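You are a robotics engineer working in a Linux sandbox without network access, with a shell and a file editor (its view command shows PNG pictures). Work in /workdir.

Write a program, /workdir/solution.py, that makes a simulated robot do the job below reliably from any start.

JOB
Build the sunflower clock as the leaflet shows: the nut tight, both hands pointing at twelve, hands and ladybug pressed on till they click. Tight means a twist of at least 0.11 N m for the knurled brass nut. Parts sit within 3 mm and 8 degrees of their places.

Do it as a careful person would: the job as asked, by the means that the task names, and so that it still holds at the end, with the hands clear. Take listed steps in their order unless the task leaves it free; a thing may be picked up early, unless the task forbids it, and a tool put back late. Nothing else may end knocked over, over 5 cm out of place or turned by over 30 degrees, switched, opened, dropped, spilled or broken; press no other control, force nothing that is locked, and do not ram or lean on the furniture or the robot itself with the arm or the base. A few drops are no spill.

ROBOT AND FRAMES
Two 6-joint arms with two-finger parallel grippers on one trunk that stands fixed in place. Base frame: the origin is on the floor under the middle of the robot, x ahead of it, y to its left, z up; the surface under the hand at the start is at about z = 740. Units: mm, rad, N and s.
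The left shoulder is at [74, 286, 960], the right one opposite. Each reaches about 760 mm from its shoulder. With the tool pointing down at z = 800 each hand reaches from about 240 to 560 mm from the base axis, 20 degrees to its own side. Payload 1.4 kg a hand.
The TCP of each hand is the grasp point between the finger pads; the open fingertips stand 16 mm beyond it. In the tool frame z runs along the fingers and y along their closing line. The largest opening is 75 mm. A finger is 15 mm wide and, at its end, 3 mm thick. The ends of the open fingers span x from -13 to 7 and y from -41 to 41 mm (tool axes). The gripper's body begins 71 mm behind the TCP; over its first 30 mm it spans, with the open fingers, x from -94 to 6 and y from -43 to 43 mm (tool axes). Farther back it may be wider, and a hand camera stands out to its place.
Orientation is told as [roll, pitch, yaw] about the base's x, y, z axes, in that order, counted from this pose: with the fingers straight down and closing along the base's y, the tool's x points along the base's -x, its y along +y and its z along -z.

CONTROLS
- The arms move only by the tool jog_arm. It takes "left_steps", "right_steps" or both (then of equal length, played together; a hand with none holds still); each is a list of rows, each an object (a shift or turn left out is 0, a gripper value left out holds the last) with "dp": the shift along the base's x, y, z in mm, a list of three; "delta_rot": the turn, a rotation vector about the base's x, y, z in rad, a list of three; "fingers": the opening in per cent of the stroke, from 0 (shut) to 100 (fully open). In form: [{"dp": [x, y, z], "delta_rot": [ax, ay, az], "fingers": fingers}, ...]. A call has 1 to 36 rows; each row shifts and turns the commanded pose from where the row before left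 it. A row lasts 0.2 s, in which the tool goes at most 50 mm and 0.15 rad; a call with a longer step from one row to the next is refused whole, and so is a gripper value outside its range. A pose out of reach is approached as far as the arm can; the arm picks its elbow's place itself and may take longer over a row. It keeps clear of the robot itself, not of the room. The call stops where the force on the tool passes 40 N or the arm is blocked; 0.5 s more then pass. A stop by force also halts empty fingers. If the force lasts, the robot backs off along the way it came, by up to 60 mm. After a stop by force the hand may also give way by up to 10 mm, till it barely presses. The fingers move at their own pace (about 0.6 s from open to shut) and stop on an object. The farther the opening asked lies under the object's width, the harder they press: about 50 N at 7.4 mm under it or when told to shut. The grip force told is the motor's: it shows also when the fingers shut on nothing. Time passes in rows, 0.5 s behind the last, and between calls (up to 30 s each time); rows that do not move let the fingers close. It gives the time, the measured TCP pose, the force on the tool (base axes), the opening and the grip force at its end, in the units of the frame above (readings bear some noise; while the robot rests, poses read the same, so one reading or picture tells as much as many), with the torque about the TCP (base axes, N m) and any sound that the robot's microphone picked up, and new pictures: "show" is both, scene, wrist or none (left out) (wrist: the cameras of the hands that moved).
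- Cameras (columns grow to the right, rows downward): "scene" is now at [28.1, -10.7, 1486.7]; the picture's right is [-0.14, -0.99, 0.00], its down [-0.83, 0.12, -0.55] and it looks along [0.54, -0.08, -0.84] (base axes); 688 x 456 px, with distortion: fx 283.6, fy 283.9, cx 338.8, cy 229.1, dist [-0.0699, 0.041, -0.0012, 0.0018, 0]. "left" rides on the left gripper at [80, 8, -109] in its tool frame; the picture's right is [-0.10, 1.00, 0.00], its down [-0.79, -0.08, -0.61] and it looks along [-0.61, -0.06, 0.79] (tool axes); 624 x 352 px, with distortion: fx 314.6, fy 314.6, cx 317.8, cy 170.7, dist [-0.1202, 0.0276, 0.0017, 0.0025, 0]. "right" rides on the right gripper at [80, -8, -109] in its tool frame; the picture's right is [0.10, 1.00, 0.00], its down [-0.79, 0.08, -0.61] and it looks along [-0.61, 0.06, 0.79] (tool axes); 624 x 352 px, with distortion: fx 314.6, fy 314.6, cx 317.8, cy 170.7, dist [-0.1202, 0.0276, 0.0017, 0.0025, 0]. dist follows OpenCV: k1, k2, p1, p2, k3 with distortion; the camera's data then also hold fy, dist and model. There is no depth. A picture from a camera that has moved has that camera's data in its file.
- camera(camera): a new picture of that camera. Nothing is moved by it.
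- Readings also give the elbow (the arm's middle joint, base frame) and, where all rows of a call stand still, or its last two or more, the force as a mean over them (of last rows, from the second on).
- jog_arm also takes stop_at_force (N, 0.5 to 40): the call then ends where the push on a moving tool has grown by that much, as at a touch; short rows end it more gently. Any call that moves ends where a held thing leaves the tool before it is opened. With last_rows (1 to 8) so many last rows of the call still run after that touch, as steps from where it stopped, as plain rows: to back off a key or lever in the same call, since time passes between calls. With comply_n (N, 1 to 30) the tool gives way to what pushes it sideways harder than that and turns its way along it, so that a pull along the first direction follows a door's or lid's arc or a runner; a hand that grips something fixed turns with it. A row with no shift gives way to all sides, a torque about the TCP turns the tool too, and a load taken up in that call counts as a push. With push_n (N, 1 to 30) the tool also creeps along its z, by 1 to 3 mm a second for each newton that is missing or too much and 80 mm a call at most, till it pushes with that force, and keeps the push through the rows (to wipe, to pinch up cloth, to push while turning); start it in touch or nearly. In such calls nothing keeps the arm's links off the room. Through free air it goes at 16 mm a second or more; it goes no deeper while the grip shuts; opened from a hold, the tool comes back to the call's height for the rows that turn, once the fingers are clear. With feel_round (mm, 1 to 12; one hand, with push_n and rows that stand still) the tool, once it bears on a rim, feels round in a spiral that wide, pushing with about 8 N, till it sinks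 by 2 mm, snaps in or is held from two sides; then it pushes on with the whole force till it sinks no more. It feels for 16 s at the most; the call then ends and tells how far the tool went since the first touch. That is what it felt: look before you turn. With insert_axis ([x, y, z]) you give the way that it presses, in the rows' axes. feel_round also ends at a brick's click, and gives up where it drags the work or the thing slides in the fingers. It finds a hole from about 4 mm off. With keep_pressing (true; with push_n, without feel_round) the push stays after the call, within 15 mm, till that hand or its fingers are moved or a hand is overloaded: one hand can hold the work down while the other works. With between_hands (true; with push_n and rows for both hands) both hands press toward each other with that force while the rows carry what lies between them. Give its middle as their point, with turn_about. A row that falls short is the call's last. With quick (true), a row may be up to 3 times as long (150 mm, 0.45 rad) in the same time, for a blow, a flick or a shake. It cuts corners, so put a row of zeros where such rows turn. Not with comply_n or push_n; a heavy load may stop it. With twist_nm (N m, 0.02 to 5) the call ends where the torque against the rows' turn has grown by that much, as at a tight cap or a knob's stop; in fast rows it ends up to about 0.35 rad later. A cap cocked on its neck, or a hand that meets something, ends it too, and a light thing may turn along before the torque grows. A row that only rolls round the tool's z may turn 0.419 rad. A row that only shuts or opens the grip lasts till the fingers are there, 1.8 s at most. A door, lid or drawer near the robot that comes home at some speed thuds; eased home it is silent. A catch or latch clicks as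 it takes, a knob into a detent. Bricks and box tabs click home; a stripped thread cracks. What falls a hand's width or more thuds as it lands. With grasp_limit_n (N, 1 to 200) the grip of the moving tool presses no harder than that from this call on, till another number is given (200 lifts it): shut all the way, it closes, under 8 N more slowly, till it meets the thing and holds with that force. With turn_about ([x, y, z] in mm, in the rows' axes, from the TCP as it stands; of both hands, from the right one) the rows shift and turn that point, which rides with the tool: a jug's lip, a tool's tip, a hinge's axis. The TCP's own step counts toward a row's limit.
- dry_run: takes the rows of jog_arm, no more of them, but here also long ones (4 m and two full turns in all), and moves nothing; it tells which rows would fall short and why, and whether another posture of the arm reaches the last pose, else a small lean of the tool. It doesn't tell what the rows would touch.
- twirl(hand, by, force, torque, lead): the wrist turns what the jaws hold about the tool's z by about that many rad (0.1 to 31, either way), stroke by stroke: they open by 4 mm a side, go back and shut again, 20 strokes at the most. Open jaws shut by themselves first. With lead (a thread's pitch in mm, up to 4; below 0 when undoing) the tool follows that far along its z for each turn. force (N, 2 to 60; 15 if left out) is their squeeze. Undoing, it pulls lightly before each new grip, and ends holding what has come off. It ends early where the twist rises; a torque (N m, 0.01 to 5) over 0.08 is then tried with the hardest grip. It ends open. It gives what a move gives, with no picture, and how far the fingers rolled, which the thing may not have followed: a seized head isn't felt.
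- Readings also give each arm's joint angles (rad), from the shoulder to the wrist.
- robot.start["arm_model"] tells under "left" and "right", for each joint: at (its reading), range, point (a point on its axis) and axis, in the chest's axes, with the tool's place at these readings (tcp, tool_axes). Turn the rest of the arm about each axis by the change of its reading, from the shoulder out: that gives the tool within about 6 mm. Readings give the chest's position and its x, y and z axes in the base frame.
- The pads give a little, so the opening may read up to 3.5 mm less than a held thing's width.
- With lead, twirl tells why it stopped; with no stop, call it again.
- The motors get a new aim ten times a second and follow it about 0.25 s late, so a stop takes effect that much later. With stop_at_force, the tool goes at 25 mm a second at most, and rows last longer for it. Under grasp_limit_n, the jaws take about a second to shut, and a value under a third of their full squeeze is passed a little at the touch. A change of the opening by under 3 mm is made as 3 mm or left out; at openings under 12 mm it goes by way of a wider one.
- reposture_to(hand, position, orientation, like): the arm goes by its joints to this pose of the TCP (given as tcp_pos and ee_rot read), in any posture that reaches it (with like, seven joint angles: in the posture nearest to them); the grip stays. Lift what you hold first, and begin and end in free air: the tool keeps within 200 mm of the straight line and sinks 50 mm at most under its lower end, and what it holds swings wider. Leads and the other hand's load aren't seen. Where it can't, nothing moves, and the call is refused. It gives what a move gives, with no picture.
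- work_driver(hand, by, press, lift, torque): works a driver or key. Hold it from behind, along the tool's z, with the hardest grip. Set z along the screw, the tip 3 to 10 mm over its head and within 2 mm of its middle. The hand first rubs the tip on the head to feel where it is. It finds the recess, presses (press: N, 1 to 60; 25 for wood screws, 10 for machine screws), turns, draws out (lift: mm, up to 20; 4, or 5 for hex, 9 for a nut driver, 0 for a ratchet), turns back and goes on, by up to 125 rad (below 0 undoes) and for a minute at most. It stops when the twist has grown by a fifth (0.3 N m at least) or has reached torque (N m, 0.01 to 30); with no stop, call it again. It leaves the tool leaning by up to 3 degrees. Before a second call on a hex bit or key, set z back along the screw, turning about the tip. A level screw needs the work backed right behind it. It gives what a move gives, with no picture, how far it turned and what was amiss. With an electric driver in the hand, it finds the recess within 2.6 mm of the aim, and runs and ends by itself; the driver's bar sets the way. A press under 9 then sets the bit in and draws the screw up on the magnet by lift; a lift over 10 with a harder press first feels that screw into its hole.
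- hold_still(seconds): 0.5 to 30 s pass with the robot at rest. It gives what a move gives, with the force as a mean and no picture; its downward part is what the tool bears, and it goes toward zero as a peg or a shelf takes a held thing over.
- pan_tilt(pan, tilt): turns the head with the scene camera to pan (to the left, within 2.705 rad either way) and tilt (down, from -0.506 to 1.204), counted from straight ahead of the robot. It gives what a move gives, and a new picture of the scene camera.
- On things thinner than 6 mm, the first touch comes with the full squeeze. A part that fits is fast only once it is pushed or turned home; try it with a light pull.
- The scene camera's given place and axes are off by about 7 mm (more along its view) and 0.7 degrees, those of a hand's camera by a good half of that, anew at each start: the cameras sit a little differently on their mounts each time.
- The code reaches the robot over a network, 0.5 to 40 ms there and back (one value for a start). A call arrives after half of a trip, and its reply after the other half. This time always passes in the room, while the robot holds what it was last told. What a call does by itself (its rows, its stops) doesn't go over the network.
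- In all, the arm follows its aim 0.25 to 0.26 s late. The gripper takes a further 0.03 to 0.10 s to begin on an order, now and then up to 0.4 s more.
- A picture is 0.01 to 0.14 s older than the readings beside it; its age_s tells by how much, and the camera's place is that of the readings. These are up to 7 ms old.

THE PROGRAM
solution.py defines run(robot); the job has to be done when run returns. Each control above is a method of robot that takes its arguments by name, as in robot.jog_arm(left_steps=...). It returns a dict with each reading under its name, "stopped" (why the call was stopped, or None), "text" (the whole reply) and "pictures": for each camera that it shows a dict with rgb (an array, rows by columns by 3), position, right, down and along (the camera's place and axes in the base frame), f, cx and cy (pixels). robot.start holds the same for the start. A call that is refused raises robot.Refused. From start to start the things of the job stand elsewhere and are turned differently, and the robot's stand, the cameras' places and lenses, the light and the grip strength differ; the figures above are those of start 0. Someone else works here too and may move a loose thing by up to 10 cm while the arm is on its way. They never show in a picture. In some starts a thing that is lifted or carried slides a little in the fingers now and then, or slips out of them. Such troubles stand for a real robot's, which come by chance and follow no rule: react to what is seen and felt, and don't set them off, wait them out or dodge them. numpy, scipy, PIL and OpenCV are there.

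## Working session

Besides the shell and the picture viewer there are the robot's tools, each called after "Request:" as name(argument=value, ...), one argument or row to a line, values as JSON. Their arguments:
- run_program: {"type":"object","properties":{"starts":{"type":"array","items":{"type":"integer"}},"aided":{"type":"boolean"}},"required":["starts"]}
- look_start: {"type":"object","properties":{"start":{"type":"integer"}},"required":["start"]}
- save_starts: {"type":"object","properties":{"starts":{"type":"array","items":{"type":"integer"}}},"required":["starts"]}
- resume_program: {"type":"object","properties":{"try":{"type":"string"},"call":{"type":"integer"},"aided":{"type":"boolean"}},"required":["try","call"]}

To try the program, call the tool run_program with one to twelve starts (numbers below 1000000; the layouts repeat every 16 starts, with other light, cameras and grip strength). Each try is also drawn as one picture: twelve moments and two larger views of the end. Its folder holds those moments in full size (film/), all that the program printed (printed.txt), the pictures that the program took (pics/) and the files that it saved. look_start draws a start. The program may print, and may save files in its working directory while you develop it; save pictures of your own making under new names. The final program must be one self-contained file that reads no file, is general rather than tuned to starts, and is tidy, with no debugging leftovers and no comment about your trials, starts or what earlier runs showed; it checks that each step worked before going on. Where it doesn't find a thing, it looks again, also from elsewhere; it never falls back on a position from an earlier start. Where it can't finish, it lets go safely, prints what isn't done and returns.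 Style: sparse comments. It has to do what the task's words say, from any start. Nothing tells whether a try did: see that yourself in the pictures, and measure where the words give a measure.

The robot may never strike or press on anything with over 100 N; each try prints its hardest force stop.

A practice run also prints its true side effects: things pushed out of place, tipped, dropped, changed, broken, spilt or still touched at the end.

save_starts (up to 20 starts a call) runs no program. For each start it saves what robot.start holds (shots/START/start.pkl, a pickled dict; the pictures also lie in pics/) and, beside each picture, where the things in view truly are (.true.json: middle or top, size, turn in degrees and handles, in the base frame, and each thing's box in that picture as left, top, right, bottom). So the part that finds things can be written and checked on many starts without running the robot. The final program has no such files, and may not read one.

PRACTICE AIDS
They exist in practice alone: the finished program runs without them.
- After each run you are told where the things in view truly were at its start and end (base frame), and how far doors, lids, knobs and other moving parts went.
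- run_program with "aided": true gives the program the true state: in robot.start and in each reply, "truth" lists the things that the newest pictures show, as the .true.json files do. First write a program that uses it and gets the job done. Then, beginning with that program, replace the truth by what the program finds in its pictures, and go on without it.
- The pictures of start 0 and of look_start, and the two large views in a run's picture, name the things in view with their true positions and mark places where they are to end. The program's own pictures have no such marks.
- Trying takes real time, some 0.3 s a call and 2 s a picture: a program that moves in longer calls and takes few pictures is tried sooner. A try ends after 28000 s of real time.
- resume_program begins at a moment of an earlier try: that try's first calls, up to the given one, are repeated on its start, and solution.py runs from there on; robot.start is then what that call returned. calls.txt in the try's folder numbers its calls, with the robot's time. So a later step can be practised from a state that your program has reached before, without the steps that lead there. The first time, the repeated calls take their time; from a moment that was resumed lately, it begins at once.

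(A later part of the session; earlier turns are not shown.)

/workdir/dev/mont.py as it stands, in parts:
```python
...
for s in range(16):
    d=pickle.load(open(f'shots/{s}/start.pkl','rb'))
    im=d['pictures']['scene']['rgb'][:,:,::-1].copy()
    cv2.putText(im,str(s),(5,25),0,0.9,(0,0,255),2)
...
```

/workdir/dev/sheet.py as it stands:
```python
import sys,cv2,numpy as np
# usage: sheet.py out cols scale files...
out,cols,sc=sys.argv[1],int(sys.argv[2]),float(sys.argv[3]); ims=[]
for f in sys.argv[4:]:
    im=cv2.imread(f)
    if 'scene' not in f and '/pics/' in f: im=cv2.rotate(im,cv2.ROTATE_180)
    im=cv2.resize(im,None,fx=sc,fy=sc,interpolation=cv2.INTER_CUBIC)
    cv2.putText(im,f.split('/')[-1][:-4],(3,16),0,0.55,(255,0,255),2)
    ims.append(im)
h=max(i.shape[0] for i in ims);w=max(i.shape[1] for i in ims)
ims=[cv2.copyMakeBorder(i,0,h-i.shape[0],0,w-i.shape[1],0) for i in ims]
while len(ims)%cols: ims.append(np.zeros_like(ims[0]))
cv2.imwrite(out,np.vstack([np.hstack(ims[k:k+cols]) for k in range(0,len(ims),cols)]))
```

```bash
cd /workdir; head -90 runs/004_start4/printed.txt | cut -c1-170; ls runs/004_start4; cd runs/004_start4; F=$(ls pics/*right.png | sed -n 2,37p); set -- $F; cd /workdir; python3 dev/sheet.py view/a.png 3 0.75 $(ls runs/004_start4/pics/*right.png | sed -n 2,19p);  python3 dev/sheet.py view/b.png 3 0.75 $(ls runs/004_start4/pics/*right.png | sed -n 20,37p)
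```

```text
left go [300 450 980] [0. 0. 0.] -> [298.4 450.2 979.1] [0.007, -0.002, 0.003] [-1.7, -1.7, -1.4] None t 2.2
right go [ 300 -300  900] [0. 0. 0.] -> [ 301.2 -301.4  902.8] [0.0, -0.012, 0.002] [0.6, 0.0, 0.7] None t 3.5
right go [426.5 -47.6 834.6] [ 0.   0.  -0.9] -> [426.3 -48.9 834.1] [0.012, 0.009, -0.901] [-2.4, -1.6, 0.3] None t 6.1
right go [441.8 -66.9 844.8] [ 0.    0.35 -0.9 ] -> [441.4 -65.5 844.6] [-0.009, 0.341, -0.901] [-1.4, -1.2, 0.1] None t 7.6
right go [426.7 -47.  834.6] [0. 0. 0.] -> [426.1 -47.6 826.8] [-0.008, 0.028, -0.007] [3.1, 1.2, 0.0] None t 10.0
skip back 0 0.35
right go [426.5 -46.4 834.6] [0.  0.  0.9] -> [428.1 -47.5 834.1] [0.009, -0.002, 0.899] [1.6, 1.3, 0.6] None t 12.3
skip back 0.9 0.35
right go [425.8 -46.3 834.6] [0.  0.  1.8] -> [425.3 -46.6 836.1] [0.011, -0.003, 1.798] [1.4, 1.5, -0.2] None t 14.7
skip back 1.8 0.35
right go [425.3 -46.6 876.1] [ 0.011 -0.003  1.798] -> [427.2 -46.1 872.8] [0.016, -0.002, 1.798] [-0.2, -0.4, -0.3] None t 15.5
right go [278.5 -40.5 820.8] [0.  0.  1.8] -> [277.  -36.1 828.3] [-0.007, -0.007, 1.813] [1.5, 1.0, -0.7] None t 17.2
right go [274.  -21.4 829.8] [0.   0.35 1.8 ] -> [274.6 -24.1 833.6] [-0.012, 0.335, 1.796] [-0.6, -2.9, -0.1] None t 18.8
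right go [285.5 -43.2 820.8] [0.  0.  0.6] -> [283.4 -42.  815.9] [-0.009, 0.023, 0.613] [0.6, 0.8, 0.1] None t 21.5
right go [301.7 -32.2 829.8] [0.   0.35 0.6 ] -> [302.2 -32.1 834.9] [-0.003, 0.33, 0.585] [-2.9, -0.7, 0.3] None t 23.1
right go [284.7 -51.8 820.8] [ 0.   0.  -0.8] -> [285.4 -52.7 816.2] [0.0, 0.012, -0.796] [0.4, 0.7, -0.6] None t 26.2
right go [298.3 -65.8 829.8] [-0.    0.35 -0.8 ] -> [297.2 -67.1 832.7] [0.009, 0.338, -0.799] [-2.5, -0.7, 0.2] None t 27.8
right go [297.2 -67.1 872.7] [ 0.009  0.338 -0.799] -> [295.  -68.4 865.2] [-0.011, 0.344, -0.805] [-0.9, 0.1, -0.5] None t 28.5
right go [ 270.6 -258.8  797.1] [ 0.   0.  -1.2] -> [ 273.4 -253.4  803.8] [0.014, 0.009, -1.195] [1.0, 1.5, 0.0] None t 30.7
right go [ 275.7 -272.   809.9] [ 0.    0.35 -1.2 ] -> [ 275.3 -273.   809. ] [0.002, 0.337, -1.201] [-0.5, 0.4, 1.1] None t 32.2
right go [ 278.6 -247.   797.1] [0. 0. 0.] -> [ 279.6 -248.3  796.5] [0.0, 0.018, -0.012] [1.5, 0.5, 0.1] None t 35.0
right go [ 292.8 -247.   809.9] [0.   0.35 0.  ] -> [ 292.8 -246.8  811.8] [-0.002, 0.33, 0.012] [0.1, 0.2, -1.3] None t 36.5
right go [ 265.6 -234.4  797.1] [0.  0.  1.6] -> [ 265.1 -236.   796.3] [0.009, 0.014, 1.595] [1.7, -0.1, -0.1] None t 39.9
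right go [ 265.2 -220.2  809.9] [0.   0.35 1.6 ] -> [ 262.8 -218.8  810.4] [-0.002, 0.337, 1.602] [0.3, -1.5, -0.4] None t 41.4
right go [ 262.8 -218.8  850.4] [-0.002  0.337  1.602] -> [ 261.8 -221.9  847.3] [0.005, 0.344, 1.604] [0.3, -0.3, -1.1] None t 42.2
right go [ 440.  -215.3  844.6] [0.  0.  1.6] -> [ 442.3 -212.1  851.6] [-0.016, 0.005, 1.604] [-1.4, -1.0, 0.2] None t 44.1
right go [ 439.4 -195.9  865.9] [0.  0.3 1.6] -> [ 440.1 -197.3  864.4] [0.005, 0.288, 1.598] [-1.0, -0.7, 0.0] None t 45.6
right go [ 440.7 -215.9  844.6] [0.  0.  0.2] -> [ 440.7 -215.4  838.4] [-0.002, 0.014, 0.21] [2.2, -0.1, -0.3] None t 48.8
skip mov 0.2 0.3
right go [ 440.3 -216.7  844.6] [ 0.   0.  -1.2] -> [ 440.  -215.2  845.2] [-0.005, -0.005, -1.204] [1.0, 0.0, -0.3] None t 52.0
right go [ 447.3 -234.7  865.9] [-0.   0.3 -1.2] -> [ 447.6 -234.8  871.7] [0.01, 0.286, -1.208] [-2.3, -0.9, -0.3] None t 53.5
right go [ 521.  -382.7  844.6] [ 0.   0.  -1.6] -> [ 522.1 -381.9  845. ] [0.01, 0.014, -1.594] [-1.9, -0.2, 0.7] None t 55.5
right go [ 521.6 -382.4  844.6] [ 0.   0.  -0.5] -> [ 521.4 -385.4  846.8] [-0.005, -0.012, -0.513] [-3.0, 1.0, 0.8] None t 58.0
right go [ 500.6 -375.7  841.5] [ 0.  -0.3 -0.3] -> [ 500.1 -375.4  832.9] [-0.007, -0.281, -0.3] [3.3, -0.5, -0.8] None t 59.5
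right go [ 521.3 -381.3  844.6] [0.  0.  1.2] -> [ 520.  -381.6  852. ] [-0.003, -0.017, 1.201] [-2.0, 0.0, 0.0] None t 62.7
right go [ 304.6 -373.2  807.1] [0.  0.  1.2] -> [ 306.  -371.9  803.7] [0.014, 0.002, 1.206] [1.4, 0.0, -0.2] None t 64.8
right go [ 309.6 -360.2  824.9] [0.   0.35 1.2 ] -> [ 308.6 -360.2  826. ] [-0.012, 0.349, 1.201] [-0.2, -0.2, -0.2] None t 66.3
right go [ 312.4 -387.5  807.1] [ 0.   0.  -0.2] -> [ 312.  -387.7  805.6] [-0.003, 0.014, -0.19] [1.8, -1.0, -0.3] None t 69.5
right go [ 326.  -390.3  824.9] [ 0.    0.35 -0.2 ] -> [ 326.2 -390.3  827.5] [0.009, 0.335, -0.209] [-2.0, 0.1, 0.3] None t 71.0
right go [ 299.6 -397.6  807.1] [ 0.   0.  -1.6] -> [ 300.7 -396.   803.3] [-0.012, 0.014, -1.594] [1.5, -0.6, -0.6] None t 74.2
right go [ 299.2 -411.6  824.9] [ 0.    0.35 -1.6 ] -> [ 298.2 -413.1  826.4] [0.004, 0.333, -1.606] [-1.0, 1.4, -0.6] None t 75.7
right go [ 298.2 -413.1  866.4] [ 0.004  0.333 -1.606] -> [ 297.1 -412.   863.7] [-0.009, 0.346, -1.609] [-0.1, 0.6, -1.4] None t 76.5
right go [ 545.2 -105.   802.8] [ 0.  -0.2  0.3] -> [ 547.2 -105.9  808.9] [0.019, -0.21, 0.292] [-2.7, -1.6, -0.7] None t 80.4
skip bug 1.3 0
right go [ 340 -100  830] [0.  0.  0.5] -> [ 340.9 -101.1  823.3] [-0.006, 0.014, 0.509] [1.8, 0.8, -0.1] None t 82.6
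[1.0, 0, 0] [340.8, -101.2, 823.3] [-0.006, 0.014, 0.509] [1.1, 0.7, 0.1] [0.606, 0.593, 0.0, 1.696, 0.867, 1.574, 0.096]
[1.0, 0, 0] [340.7, -101.3, 823.3] [-0.007, 0.015, 0.509] [1.6, -0.2, 0.2] [0.606, 0.593, 0.0, 1.696, 0.867, 1.576, 0.096]
[1.0, 0, 0] [340.8, -101.4, 823.3] [-0.007, 0.015, 0.509] [-0.1, -0.1, -0.4] [0.606, 0.593, 0.0, 1.696, 0.867, 1.576, 0.096]
[1.0, 0, 0] [341.4, -101.3, 823.7] [-0.007, 0.014, 0.509] [-0.8, -0.5, -0.5] [0.606, 0.593, 0.0, 1.693, 0.869, 1.576, 0.096]
[1.0, 0, 0] [342.1, -100.8, 824.0] [-0.007, 0.012, 0.51] [-0.9, -0.5, -0.2] [0.604, 0.593, 0.0, 1.691, 0.869, 1.576, 0.096]
[1.0, 0, 0] [344.0, -100.5, 825.4] [-0.005, 0.009, 0.508] [-1.1, -1.4, -0.6] [0.602, 0.593, 0.0, 1.684, 0.873, 1.576, 0.096]
[1.0, 0, 0] [345.5, -99.5, 826.8] [-0.005, 0.003, 0.506] [-1.8, 0.5, 0.1] [0.602, 0.593, 0.0, 1.677, 0.876, 1.576, 0.096]
[1.0, 0, 0] [346.1, -99.6, 827.0] [-0.005, 0.003, 0.506] [-1.8, -1.5, 1.1] [0.602, 0.595, 0.0, 1.676, 0.876, 1.576, 0.094]
[-1.0, 0, 0] [346.1, -99.6, 827.0] [-0.005, 0.003, 0.506] [-1.6, -0.5, -0.7] [0.602, 0.595, 0.0, 1.676, 0.874, 1.576, 0.094]
[-1.0, 0, 0] [345.9, -98.9, 827.0] [-0.005, 0.001, 0.508] [-1.2, -0.6, -1.1] [0.604, 0.593, 0.0, 1.676, 0.874, 1.576, 0.094]
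[-1.0, 0, 0] [345.9, -98.9, 827.0] [-0.005, 0.001, 0.508] [-0.5, 0.9, -0.1] [0.604, 0.593, 0.0, 1.676, 0.874, 1.576, 0.094]
[-1.0, 0, 0] [344.5, -98.9, 826.3] [-0.005, 0.005, 0.51] [1.0, -0.1, 0.1] [0.606, 0.593, 0.0, 1.679, 0.874, 1.576, 0.096]
[-1.0, 0, 0] [343.2, -99.6, 825.6] [-0.005, 0.009, 0.51] [1.2, 0.6, 0.6] [0.606, 0.593, 0.0, 1.684, 0.874, 1.576, 0.096]
[-1.0, 0, 0] [341.6, -100.7, 824.5] [-0.007, 0.014, 0.51] [1.3, 0.8, -0.9] [0.606, 0.593, 0.0, 1.689, 0.873, 1.576, 0.096]
[-1.0, 0, 0] [341.5, -100.6, 824.5] [-0.007, 0.014, 0.51] [1.2, 0.4, 0.0] [0.606, 0.593, 0.0, 1.689, 0.873, 1.576, 0.096]
[-1.0, 0, 0] [340.1, -101.3, 823.7] [-0.007, 0.018, 0.51] [1.0, 0.7, -0.6] [0.607, 0.593, 0.0, 1.695, 0.871, 1.576, 0.098]
[0, 1.0, 0] [340.0, -100.8, 823.6] [-0.007, 0.016, 0.51] [1.2, 0.6, 0.3] [0.609, 0.593, 0.0, 1.695, 0.871, 1.576, 0.099]
[0, 1.0, 0] [339.4, -99.9, 823.4] [-0.007, 0.016, 0.508] [1.1, 0.7, 0.1] [0.611, 0.593, 0.0, 1.695, 0.871, 1.576, 0.101]
[0, 1.0, 0] [338.9, -99.1, 823.6] [-0.007, 0.018, 0.51] [0.2, 0.1, -0.1] [0.614, 0.593, 0.0, 1.695, 0.871, 1.576, 0.105]
[0, 1.0, 0] [338.1, -98.0, 823.6] [-0.007, 0.016, 0.51] [0.9, 0.5, -1.0] [0.616, 0.593, 0.0, 1.695, 0.871, 1.576, 0.108]
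[0, 1.0, 0] [338.1, -98.0, 823.6] [-0.007, 0.018, 0.51] [-0.7, -1.5, 0.1] [0.616, 0.593, 0.0, 1.695, 0.871, 1.576, 0.108]
[0, 1.0, 0] [337.8, -97.0, 823.5] [-0.007, 0.016, 0.508] [-0.3, -0.7, -0.9] [0.62, 0.593, 0.0, 1.695, 0.871, 1.576, 0.11]
[0, 1.0, 0] [338.2, -96.0, 824.3] [-0.007, 0.014, 0.508] [-1.1, -1.5, 0.1] [0.621, 0.593, 0.0, 1.691, 0.871, 1.576, 0.112]
[0, 1.0, 0] [338.0, -94.9, 824.4] [-0.007, 0.012, 0.508] [-1.1, -0.5, 0.1] [0.623, 0.593, 0.0, 1.689, 0.871, 1.576, 0.113]
[0, -1.0, 0] [338.2, -95.1, 824.4] [-0.007, 0.012, 0.508] [-0.5, -0.5, 0.2] [0.623, 0.593, 0.0, 1.689, 0.871, 1.576, 0.113]
[0, -1.0, 0] [338.4, -95.3, 824.5] [-0.007, 0.012, 0.508] [0.3, -0.2, -0.1] [0.621, 0.593, 0.0, 1.689, 0.871, 1.576, 0.113]
[0, -1.0, 0] [338.4, -95.5, 824.6] [-0.007, 0.012, 0.508] [0.5, -1.1, -0.6] [0.621, 0.593, 0.0, 1.689, 0.871, 1.576, 0.113]
[0, -1.0, 0] [338.8, -95.9, 824.6] [-0.007, 0.012, 0.506] [-0.6, 0.4, -0.3] [0.62, 0.593, 0.0, 1.689, 0.871, 1.576, 0.113]
[0, -1.0, 0] [338.8, -95.9, 824.6] [-0.007, 0.012, 0.506] [0.3, 0.5, -1.3] [0.62, 0.593, 0.0, 1.689, 0.871, 1.576, 0.113]
[0, -1.0, 0] [338.9, -96.6, 824.3] [-0.007, 0.012, 0.506] [1.2, 1.2, -0.3] [0.618, 0.592, 0.0, 1.691, 0.871, 1.576, 0.112]
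[0, -1.0, 0] [338.3, -97.4, 824.0] [-0.007, 0.016, 0.506] [2.0, 1.1, 0.1] [0.618, 0.592, 0.0, 1.695, 0.871, 1.576, 0.112]
[0, -1.0, 0] [338.2, -98.6, 823.6] [-0.007, 0.016, 0.508] [1.3, 1.4, -1.9] [0.616, 0.592, 0.0, 1.696, 0.871, 1.576, 0.108]
[0, 0, 1.0] [338.0, -98.5, 823.7] [-0.007, 0.017, 0.508] [1.1, 0.9, -0.6] [0.616, 0.592, 0.0, 1.696, 0.871, 1.576, 0.108]
[0, 0, 1.0] [337.7, -98.8, 824.1] [-0.007, 0.019, 0.508] [-0.4, 0.4, -1.9] [0.616, 0.592, 0.0, 1.696, 0.874, 1.576, 0.108]
[0, 0, 1.0] [338.0, -98.7, 824.6] [-0.007, 0.017, 0.508] [0.6, 0.8, -2.2] [0.616, 0.59, 0.0, 1.696, 0.874, 1.576, 0.108]
[0, 0, 1.0] [337.6, -99.1, 825.6] [-0.007, 0.019, 0.508] [0.5, 1.3, 0.3] [0.616, 0.588, 0.0, 1.696, 0.878, 1.576, 0.108]
[0, 0, 1.0] [337.8, -98.8, 826.5] [-0.007, 0.014, 0.508] [1.8, 1.5, 0.1] [0.616, 0.583, 0.0, 1.696, 0.876, 1.576, 0.108]
[0, 0, 1.0] [337.5, -98.8, 827.8] [-0.007, 0.016, 0.508] [1.7, 1.2, -0.8] [0.616, 0.581, 0.0, 1.696, 0.881, 1.576, 0.108]
[0, 0, 1.0] [337.2, -99.0, 828.0] [-0.007, 0.016, 0.508] [1.4, 0.7, -0.4] [0.616, 0.579, 0.0, 1.696, 0.883, 1.576, 0.108]
[0, 0, 1.0] [336.1, -99.9, 828.5] [-0.007, 0.021, 0.508] [0.2, 0.0, -0.5] [0.614, 0.579, 0.0, 1.696, 0.888, 1.576, 0.108]
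[0, 0, -1.0] [336.5, -99.9, 828.4] [-0.007, 0.021, 0.508] [0.2, 0.8, -0.4] [0.614, 0.579, 0.0, 1.696, 0.887, 1.576, 0.106]
[0, 0, -1.0] [336.6, -99.8, 828.4] [-0.007, 0.019, 0.508] [0.2, 1.7, -1.3] [0.614, 0.579, 0.0, 1.696, 0.887, 1.576, 0.106]
[0, 0, -1.0] [337.0, -99.5, 828.2] [-0.007, 0.018, 0.508] [0.4, 0.8, -0.7] [0.614, 0.579, 0.0, 1.696, 0.885, 1.576, 0.106]
[0, 0, -1.0] [337.1, -99.4, 828.2] [-0.007, 0.018, 0.508] [1.0, 0.2, -0.8] [0.614, 0.579, 0.0, 1.696, 0.883, 1.576, 0.106]
[0, 0, -1.0] [337.6, -99.3, 827.8] [-0.007, 0.014, 0.508] [0.8, 1.3, -0.8] [0.614, 0.579, 0.0, 1.696, 0.88, 1.576, 0.106]
calls.txt
film
film.png
log.pkl
pics
printed.txt
solution.py
```

View /workdir/view/a.png

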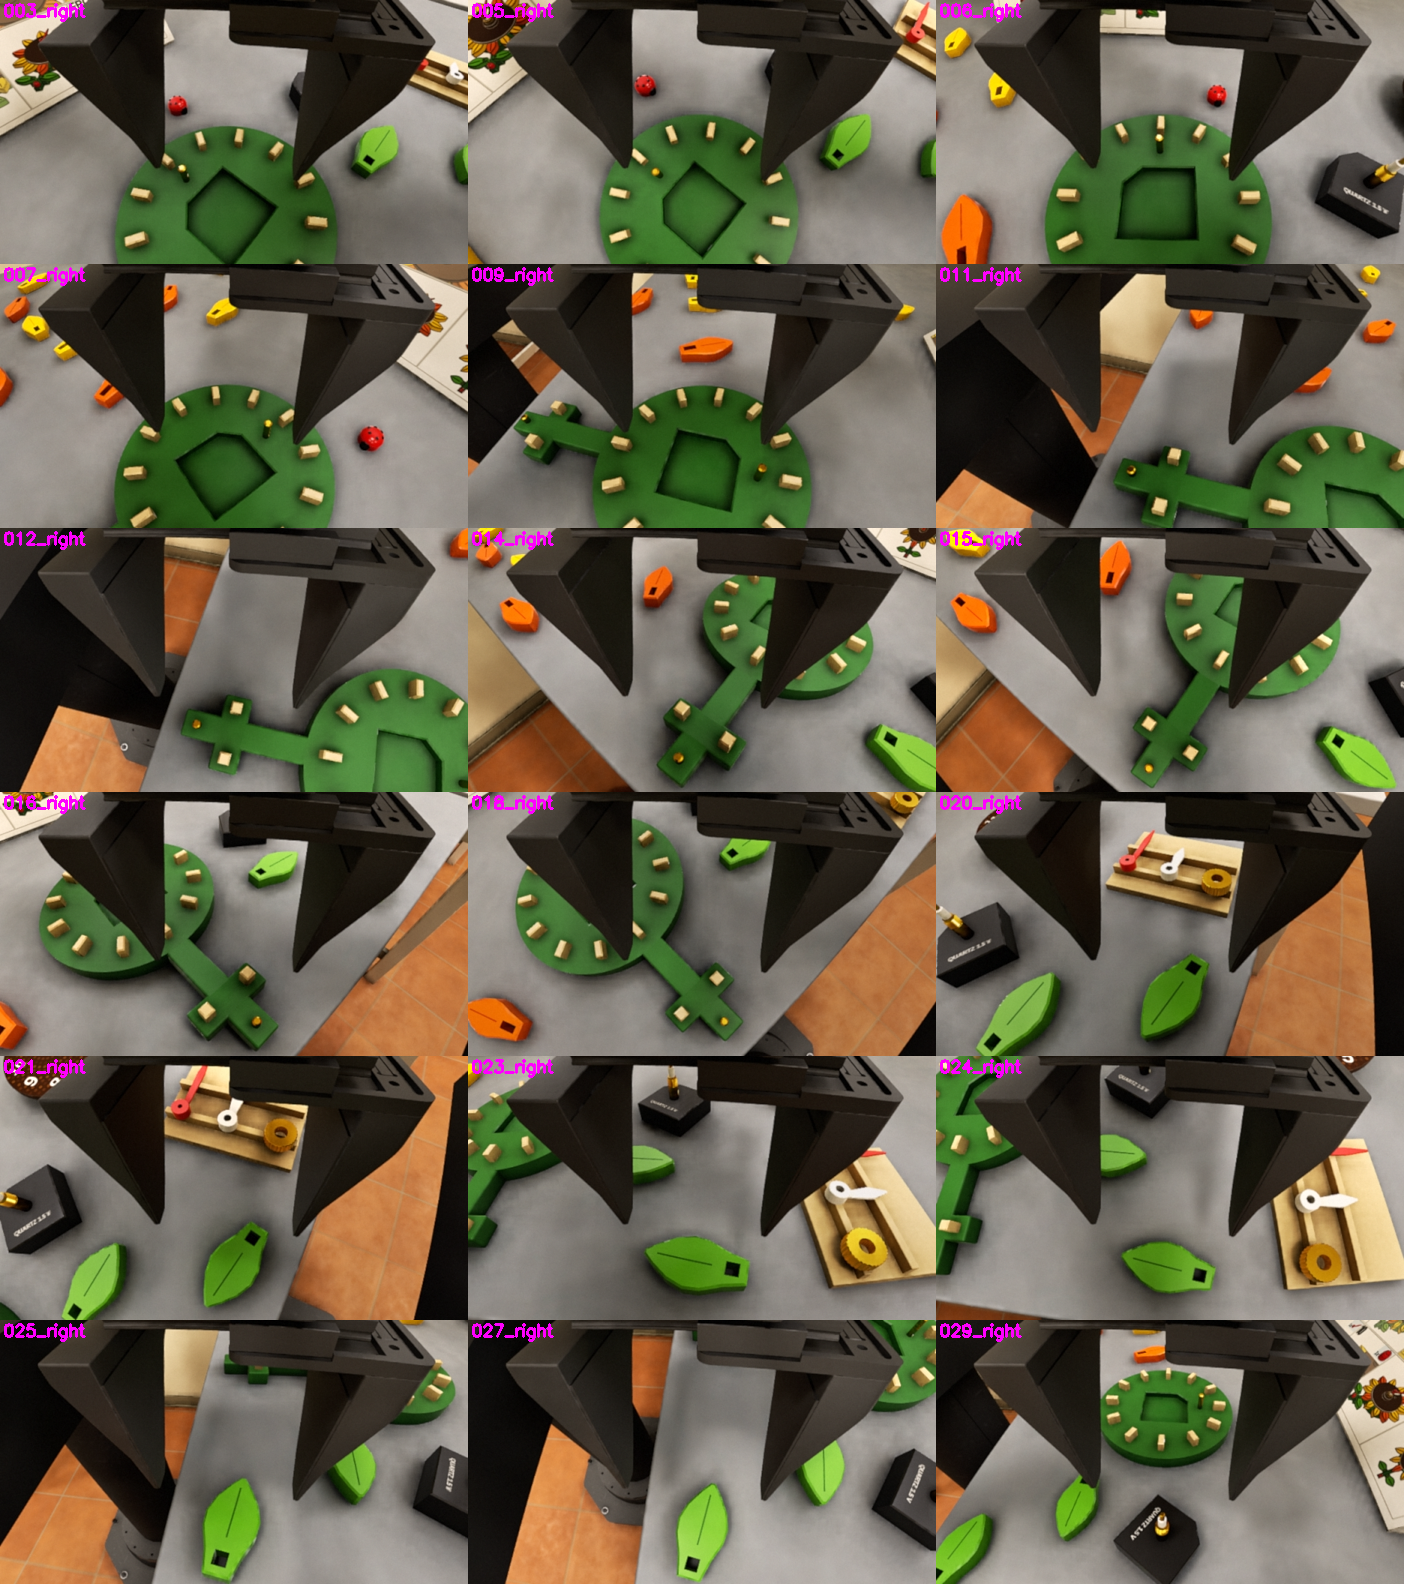

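View /workdir/view/b.png

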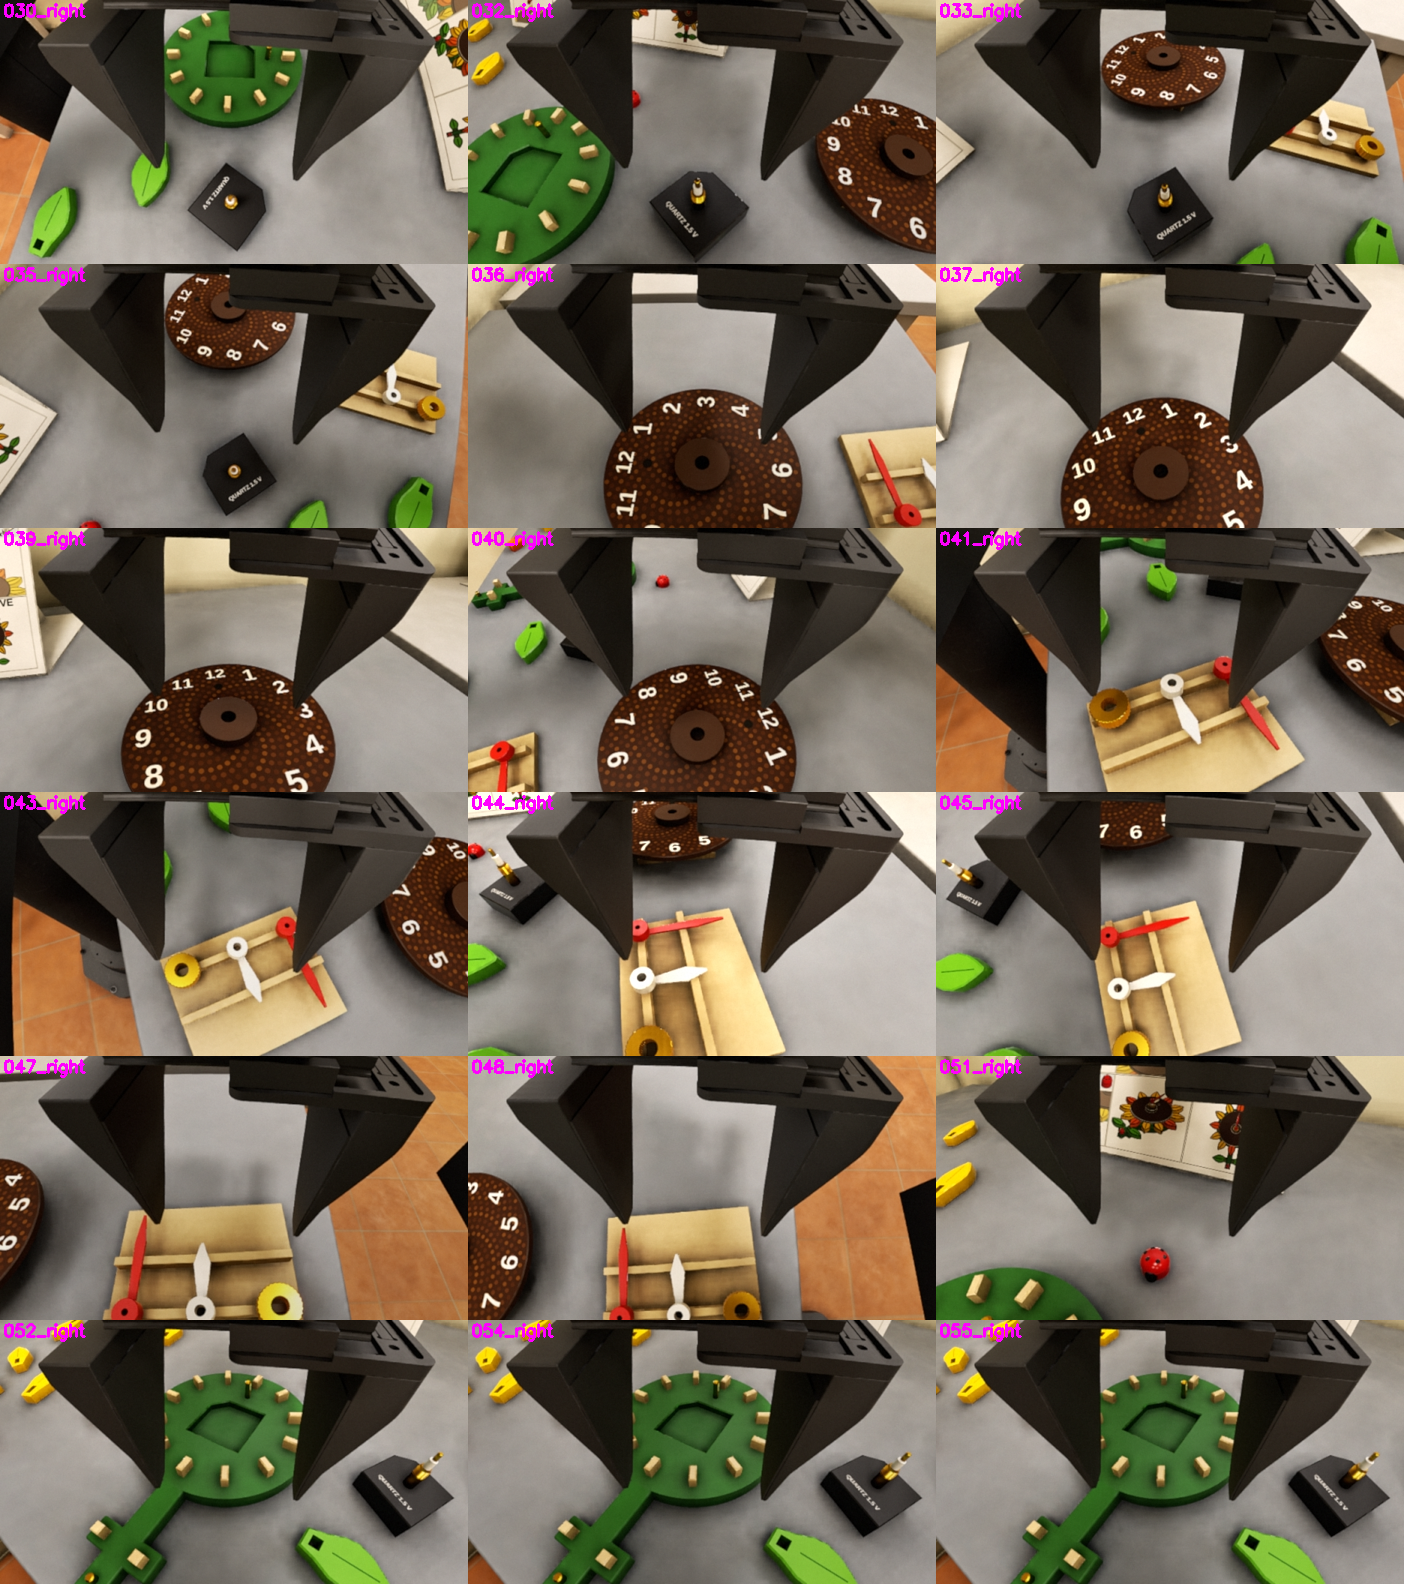

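```bash
cd /workdir; cat > dev/crop.py <<'E'
import sys,cv2,numpy as np
# usage: crop.py out cols scale file:x0,y0,w,h ...  (coords in the picture turned by 180 deg)
out,cols,sc=sys.argv[1],int(sys.argv[2]),float(sys.argv[3]); ims=[]
for a in sys.argv[4:]:
    f,b=a.split(':');x,y,w,h=map(int,b.split(','))
    im=cv2.imread(f)
    if 'scene' not in f and '/pics/' in f: im=cv2.rotate(im,cv2.ROTATE_180)
    im=cv2.resize(im[y:y+h,x:x+w],None,fx=sc,fy=sc,interpolation=cv2.INTER_CUBIC)
    cv2.putText(im,f.split('/')[-1][:-4],(3,16),0,0.55,(255,0,255),2)
    ims.append(im)
h=max(i.shape[0] for i in ims);w=max(i.shape[1] for i in ims)
ims=[cv2.copyMakeBorder(i,0,h-i.shape[0],0,w-i.shape[1],0) for i in ims]
while len(ims)%cols: ims.append(np.zeros_like(ims[0]))
cv2.imwrite(out,np.vstack([np.hstack(ims[k:k+cols]) for k in range(0,len(ims),cols)]))
E
P=runs/004_start4/pics; python3 dev/crop.py view/a.png 2 4 $P/006_right.png:220,140,170,130 $P/007_right.png:290,150,170,130 $P/014_right.png:240,215,170,130 $P/023_right.png:220,215,170,130 $P/032_right.png:225,210,170,130 $P/051_right.png:210,210,170,130; python3 dev/crop.py view/b.png 2 4 $P/041_right.png:190,160,170,130 $P/041_right.png:330,150,170,130 $P/020_right.png:220,40,170,130 $P/023_right.png:470,140,154,130 $P/044_right.png:20,60,170,130 $P/037_right.png:220,180,170,130
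```

```text
(no output)
```

View /workdir/view/a.png

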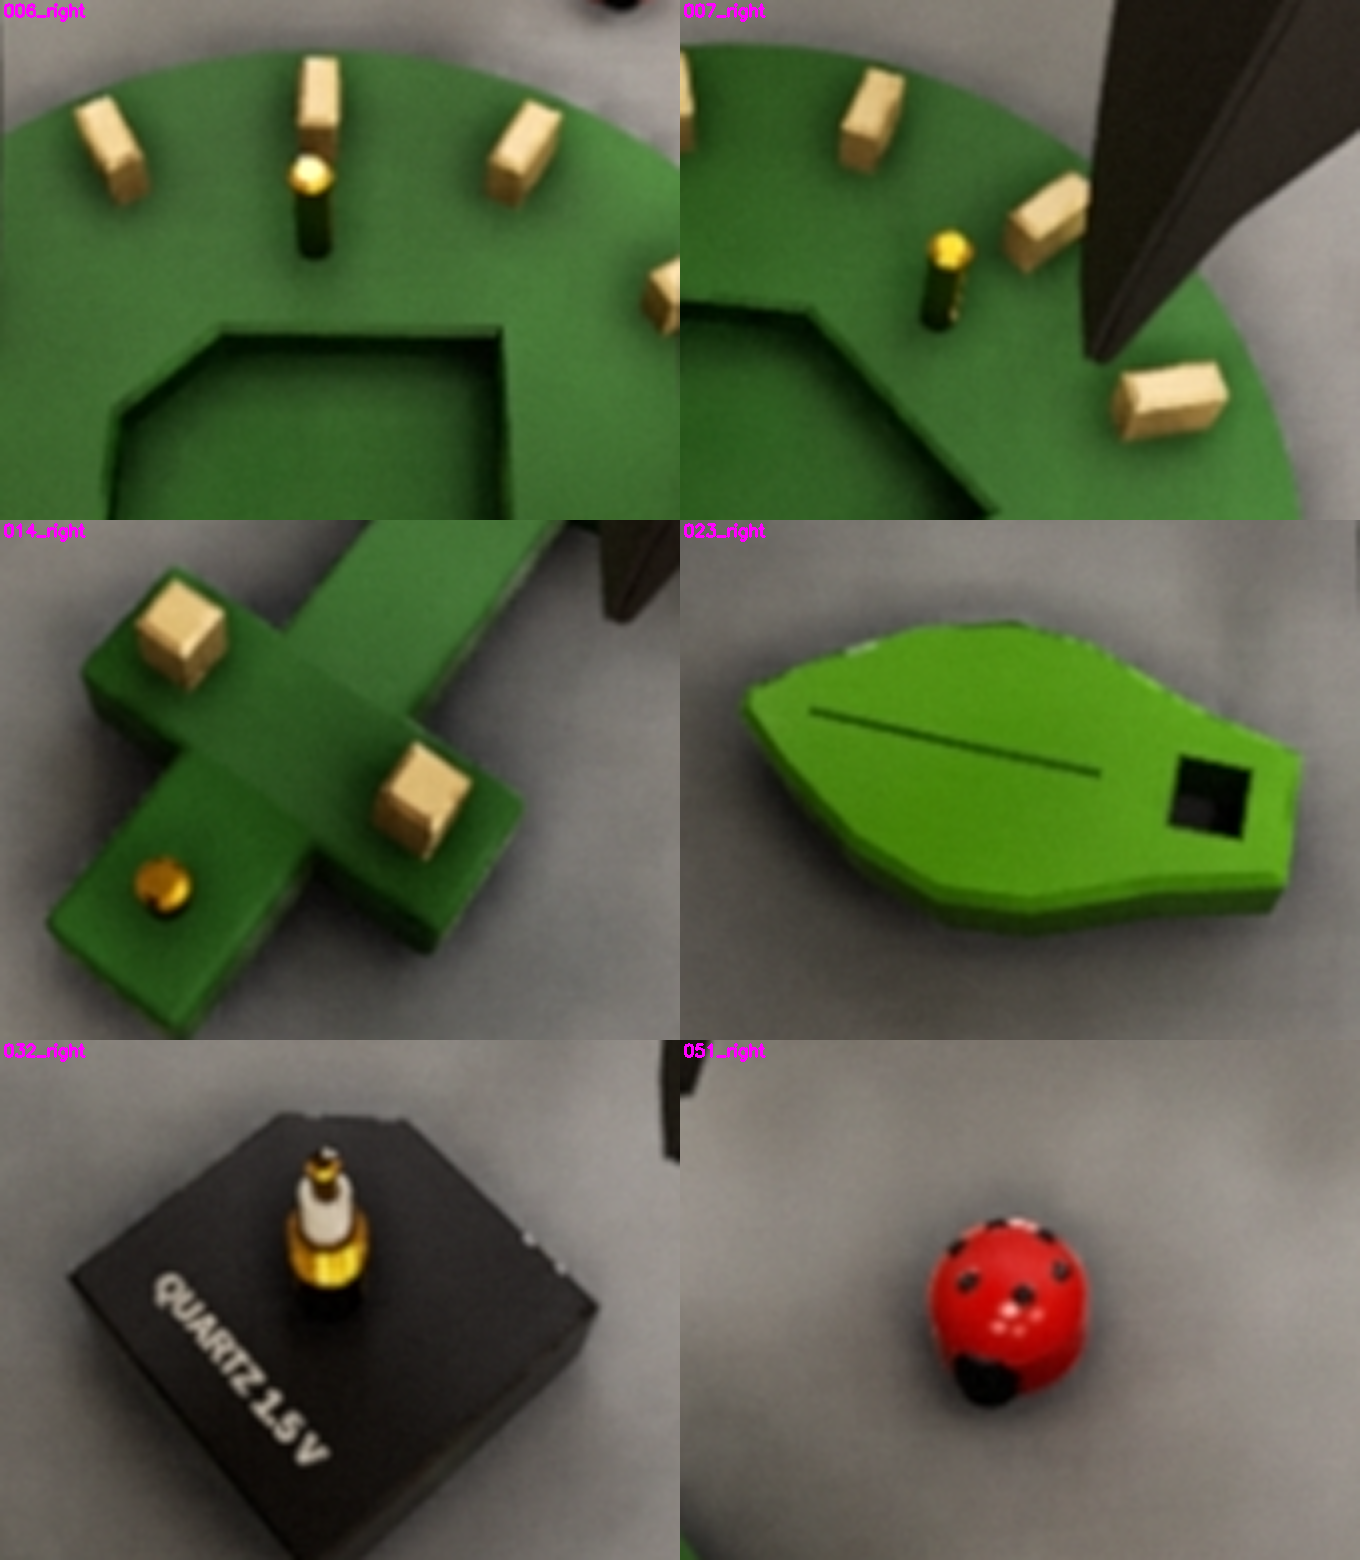

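View /workdir/view/b.png

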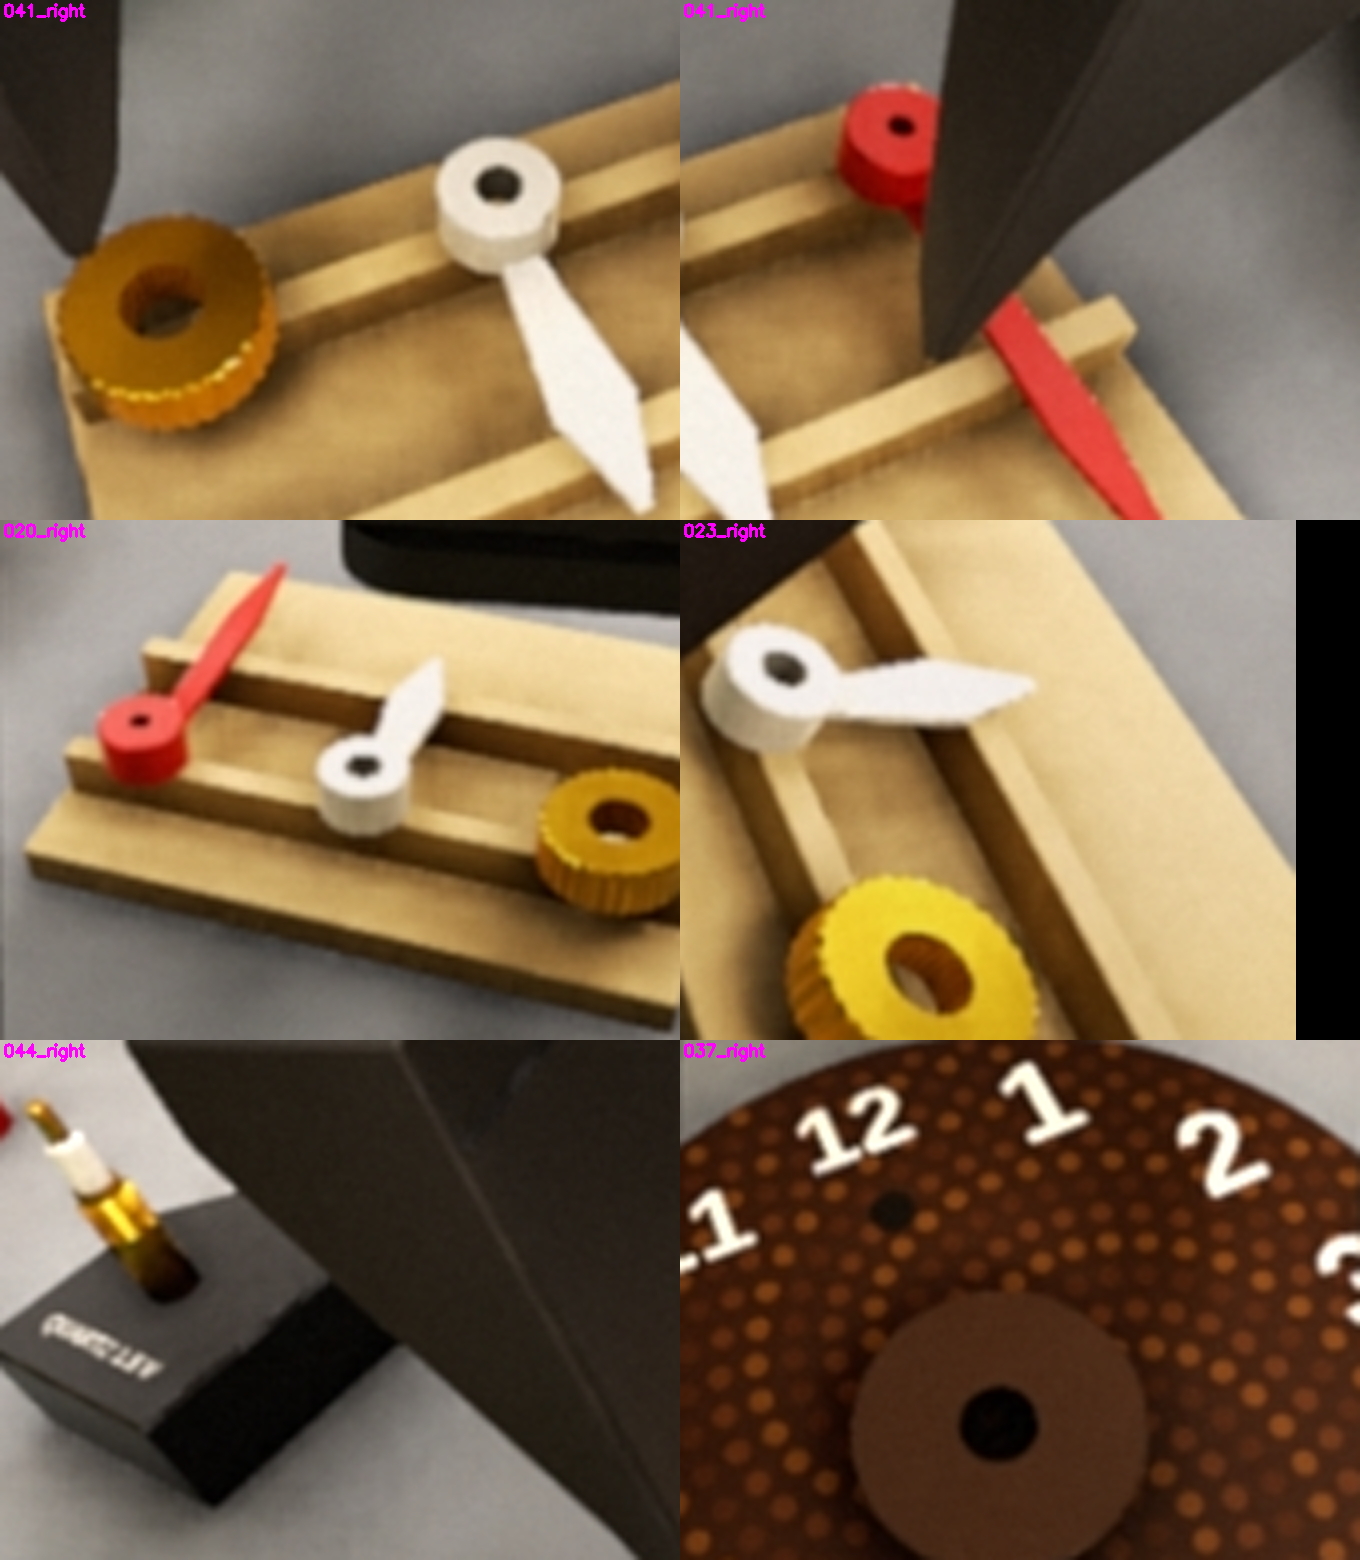

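```bash
cd /workdir; python3 - <<'E'
import pickle,cv2,numpy as np
for cam,out in(('right','a'),('left','b')):
    ims=[]
    for s in range(16):
        d=pickle.load(open(f'shots/{s}/start.pkl','rb'));c=d['pictures'][cam]
        im=cv2.rotate(c['rgb'][:,:,::-1].copy(),1)
        cv2.putText(im,str(s),(5,25),0,0.9,(255,0,255),2)
        ims.append(cv2.resize(im,None,fx=.62,fy=.62,interpolation=cv2.INTER_AREA))
        print(cam,s,c['f'],c['fy'],c['cx'],c['cy'],c['dist'],c['rgb'].shape, d['pictures']['scene']['f'])
    cv2.imwrite(f'view/{out}.png',np.vstack([np.hstack(ims[k:k+4]) for k in range(0,16,4)]))
E
```

```text
right 0 314.6 314.6 317.8 170.7 [-0.1202  0.0276  0.0017  0.0025  0.    ] (352, 624, 3) 283.6
right 1 314.6 314.6 317.8 170.7 [-0.1202  0.0276  0.0017  0.0025  0.    ] (352, 624, 3) 319.4
right 2 314.6 314.6 317.8 170.7 [-0.1202  0.0276  0.0017  0.0025  0.    ] (352, 624, 3) 296.3
right 3 314.6 314.6 317.8 170.7 [-0.1202  0.0276  0.0017  0.0025  0.    ] (352, 624, 3) 305.5
right 4 314.6 314.6 317.8 170.7 [-0.1202  0.0276  0.0017  0.0025  0.    ] (352, 624, 3) 295.9
right 5 314.6 314.6 317.8 170.7 [-0.1202  0.0276  0.0017  0.0025  0.    ] (352, 624, 3) 346.5
right 6 314.6 314.6 317.8 170.7 [-0.1202  0.0276  0.0017  0.0025  0.    ] (352, 624, 3) 289.6
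right 7 314.6 314.6 317.8 170.7 [-0.1202  0.0276  0.0017  0.0025  0.    ] (352, 624, 3) 329.0
right 8 314.6 314.6 317.8 170.7 [-0.1202  0.0276  0.0017  0.0025  0.    ] (352, 624, 3) 300.8
right 9 314.6 314.6 317.8 170.7 [-0.1202  0.0276  0.0017  0.0025  0.    ] (352, 624, 3) 269.8
right 10 314.6 314.6 317.8 170.7 [-0.1202  0.0276  0.0017  0.0025  0.    ] (352, 624, 3) 301.6
right 11 314.6 314.6 317.8 170.7 [-0.1202  0.0276  0.0017  0.0025  0.    ] (352, 624, 3) 328.7
right 12 314.6 314.6 317.8 170.7 [-0.1202  0.0276  0.0017  0.0025  0.    ] (352, 624, 3) 358.9
right 13 314.6 314.6 317.8 170.7 [-0.1202  0.0276  0.0017  0.0025  0.    ] (352, 624, 3) 289.7
right 14 314.6 314.6 317.8 170.7 [-0.1202  0.0276  0.0017  0.0025  0.    ] (352, 624, 3) 364.6
right 15 314.6 314.6 317.8 170.7 [-0.1202  0.0276  0.0017  0.0025  0.    ] (352, 624, 3) 269.5
left 0 314.6 314.6 317.8 170.7 [-0.1202  0.0276  0.0017  0.0025  0.    ] (352, 624, 3) 283.6
left 1 314.6 314.6 317.8 170.7 [-0.1202  0.0276  0.0017  0.0025  0.    ] (352, 624, 3) 319.4
left 2 314.6 314.6 317.8 170.7 [-0.1202  0.0276  0.0017  0.0025  0.    ] (352, 624, 3) 296.3
left 3 314.6 314.6 317.8 170.7 [-0.1202  0.0276  0.0017  0.0025  0.    ] (352, 624, 3) 305.5
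left 4 314.6 314.6 317.8 170.7 [-0.1202  0.0276  0.0017  0.0025  0.    ] (352, 624, 3) 295.9
left 5 314.6 314.6 317.8 170.7 [-0.1202  0.0276  0.0017  0.0025  0.    ] (352, 624, 3) 346.5
left 6 314.6 314.6 317.8 170.7 [-0.1202  0.0276  0.0017  0.0025  0.    ] (352, 624, 3) 289.6
left 7 314.6 314.6 317.8 170.7 [-0.1202  0.0276  0.0017  0.0025  0.    ] (352, 624, 3) 329.0
left 8 314.6 314.6 317.8 170.7 [-0.1202  0.0276  0.0017  0.0025  0.    ] (352, 624, 3) 300.8
left 9 314.6 314.6 317.8 170.7 [-0.1202  0.0276  0.0017  0.0025  0.    ] (352, 624, 3) 269.8
left 10 314.6 314.6 317.8 170.7 [-0.1202  0.0276  0.0017  0.0025  0.    ] (352, 624, 3) 301.6
left 11 314.6 314.6 317.8 170.7 [-0.1202  0.0276  0.0017  0.0025  0.    ] (352, 624, 3) 328.7
left 12 314.6 314.6 317.8 170.7 [-0.1202  0.0276  0.0017  0.0025  0.    ] (352, 624, 3) 358.9
left 13 314.6 314.6 317.8 170.7 [-0.1202  0.0276  0.0017  0.0025  0.    ] (352, 624, 3) 289.7
left 14 314.6 314.6 317.8 170.7 [-0.1202  0.0276  0.0017  0.0025  0.    ] (352, 624, 3) 364.6
left 15 314.6 314.6 317.8 170.7 [-0.1202  0.0276  0.0017  0.0025  0.    ] (352, 624, 3) 269.5
```

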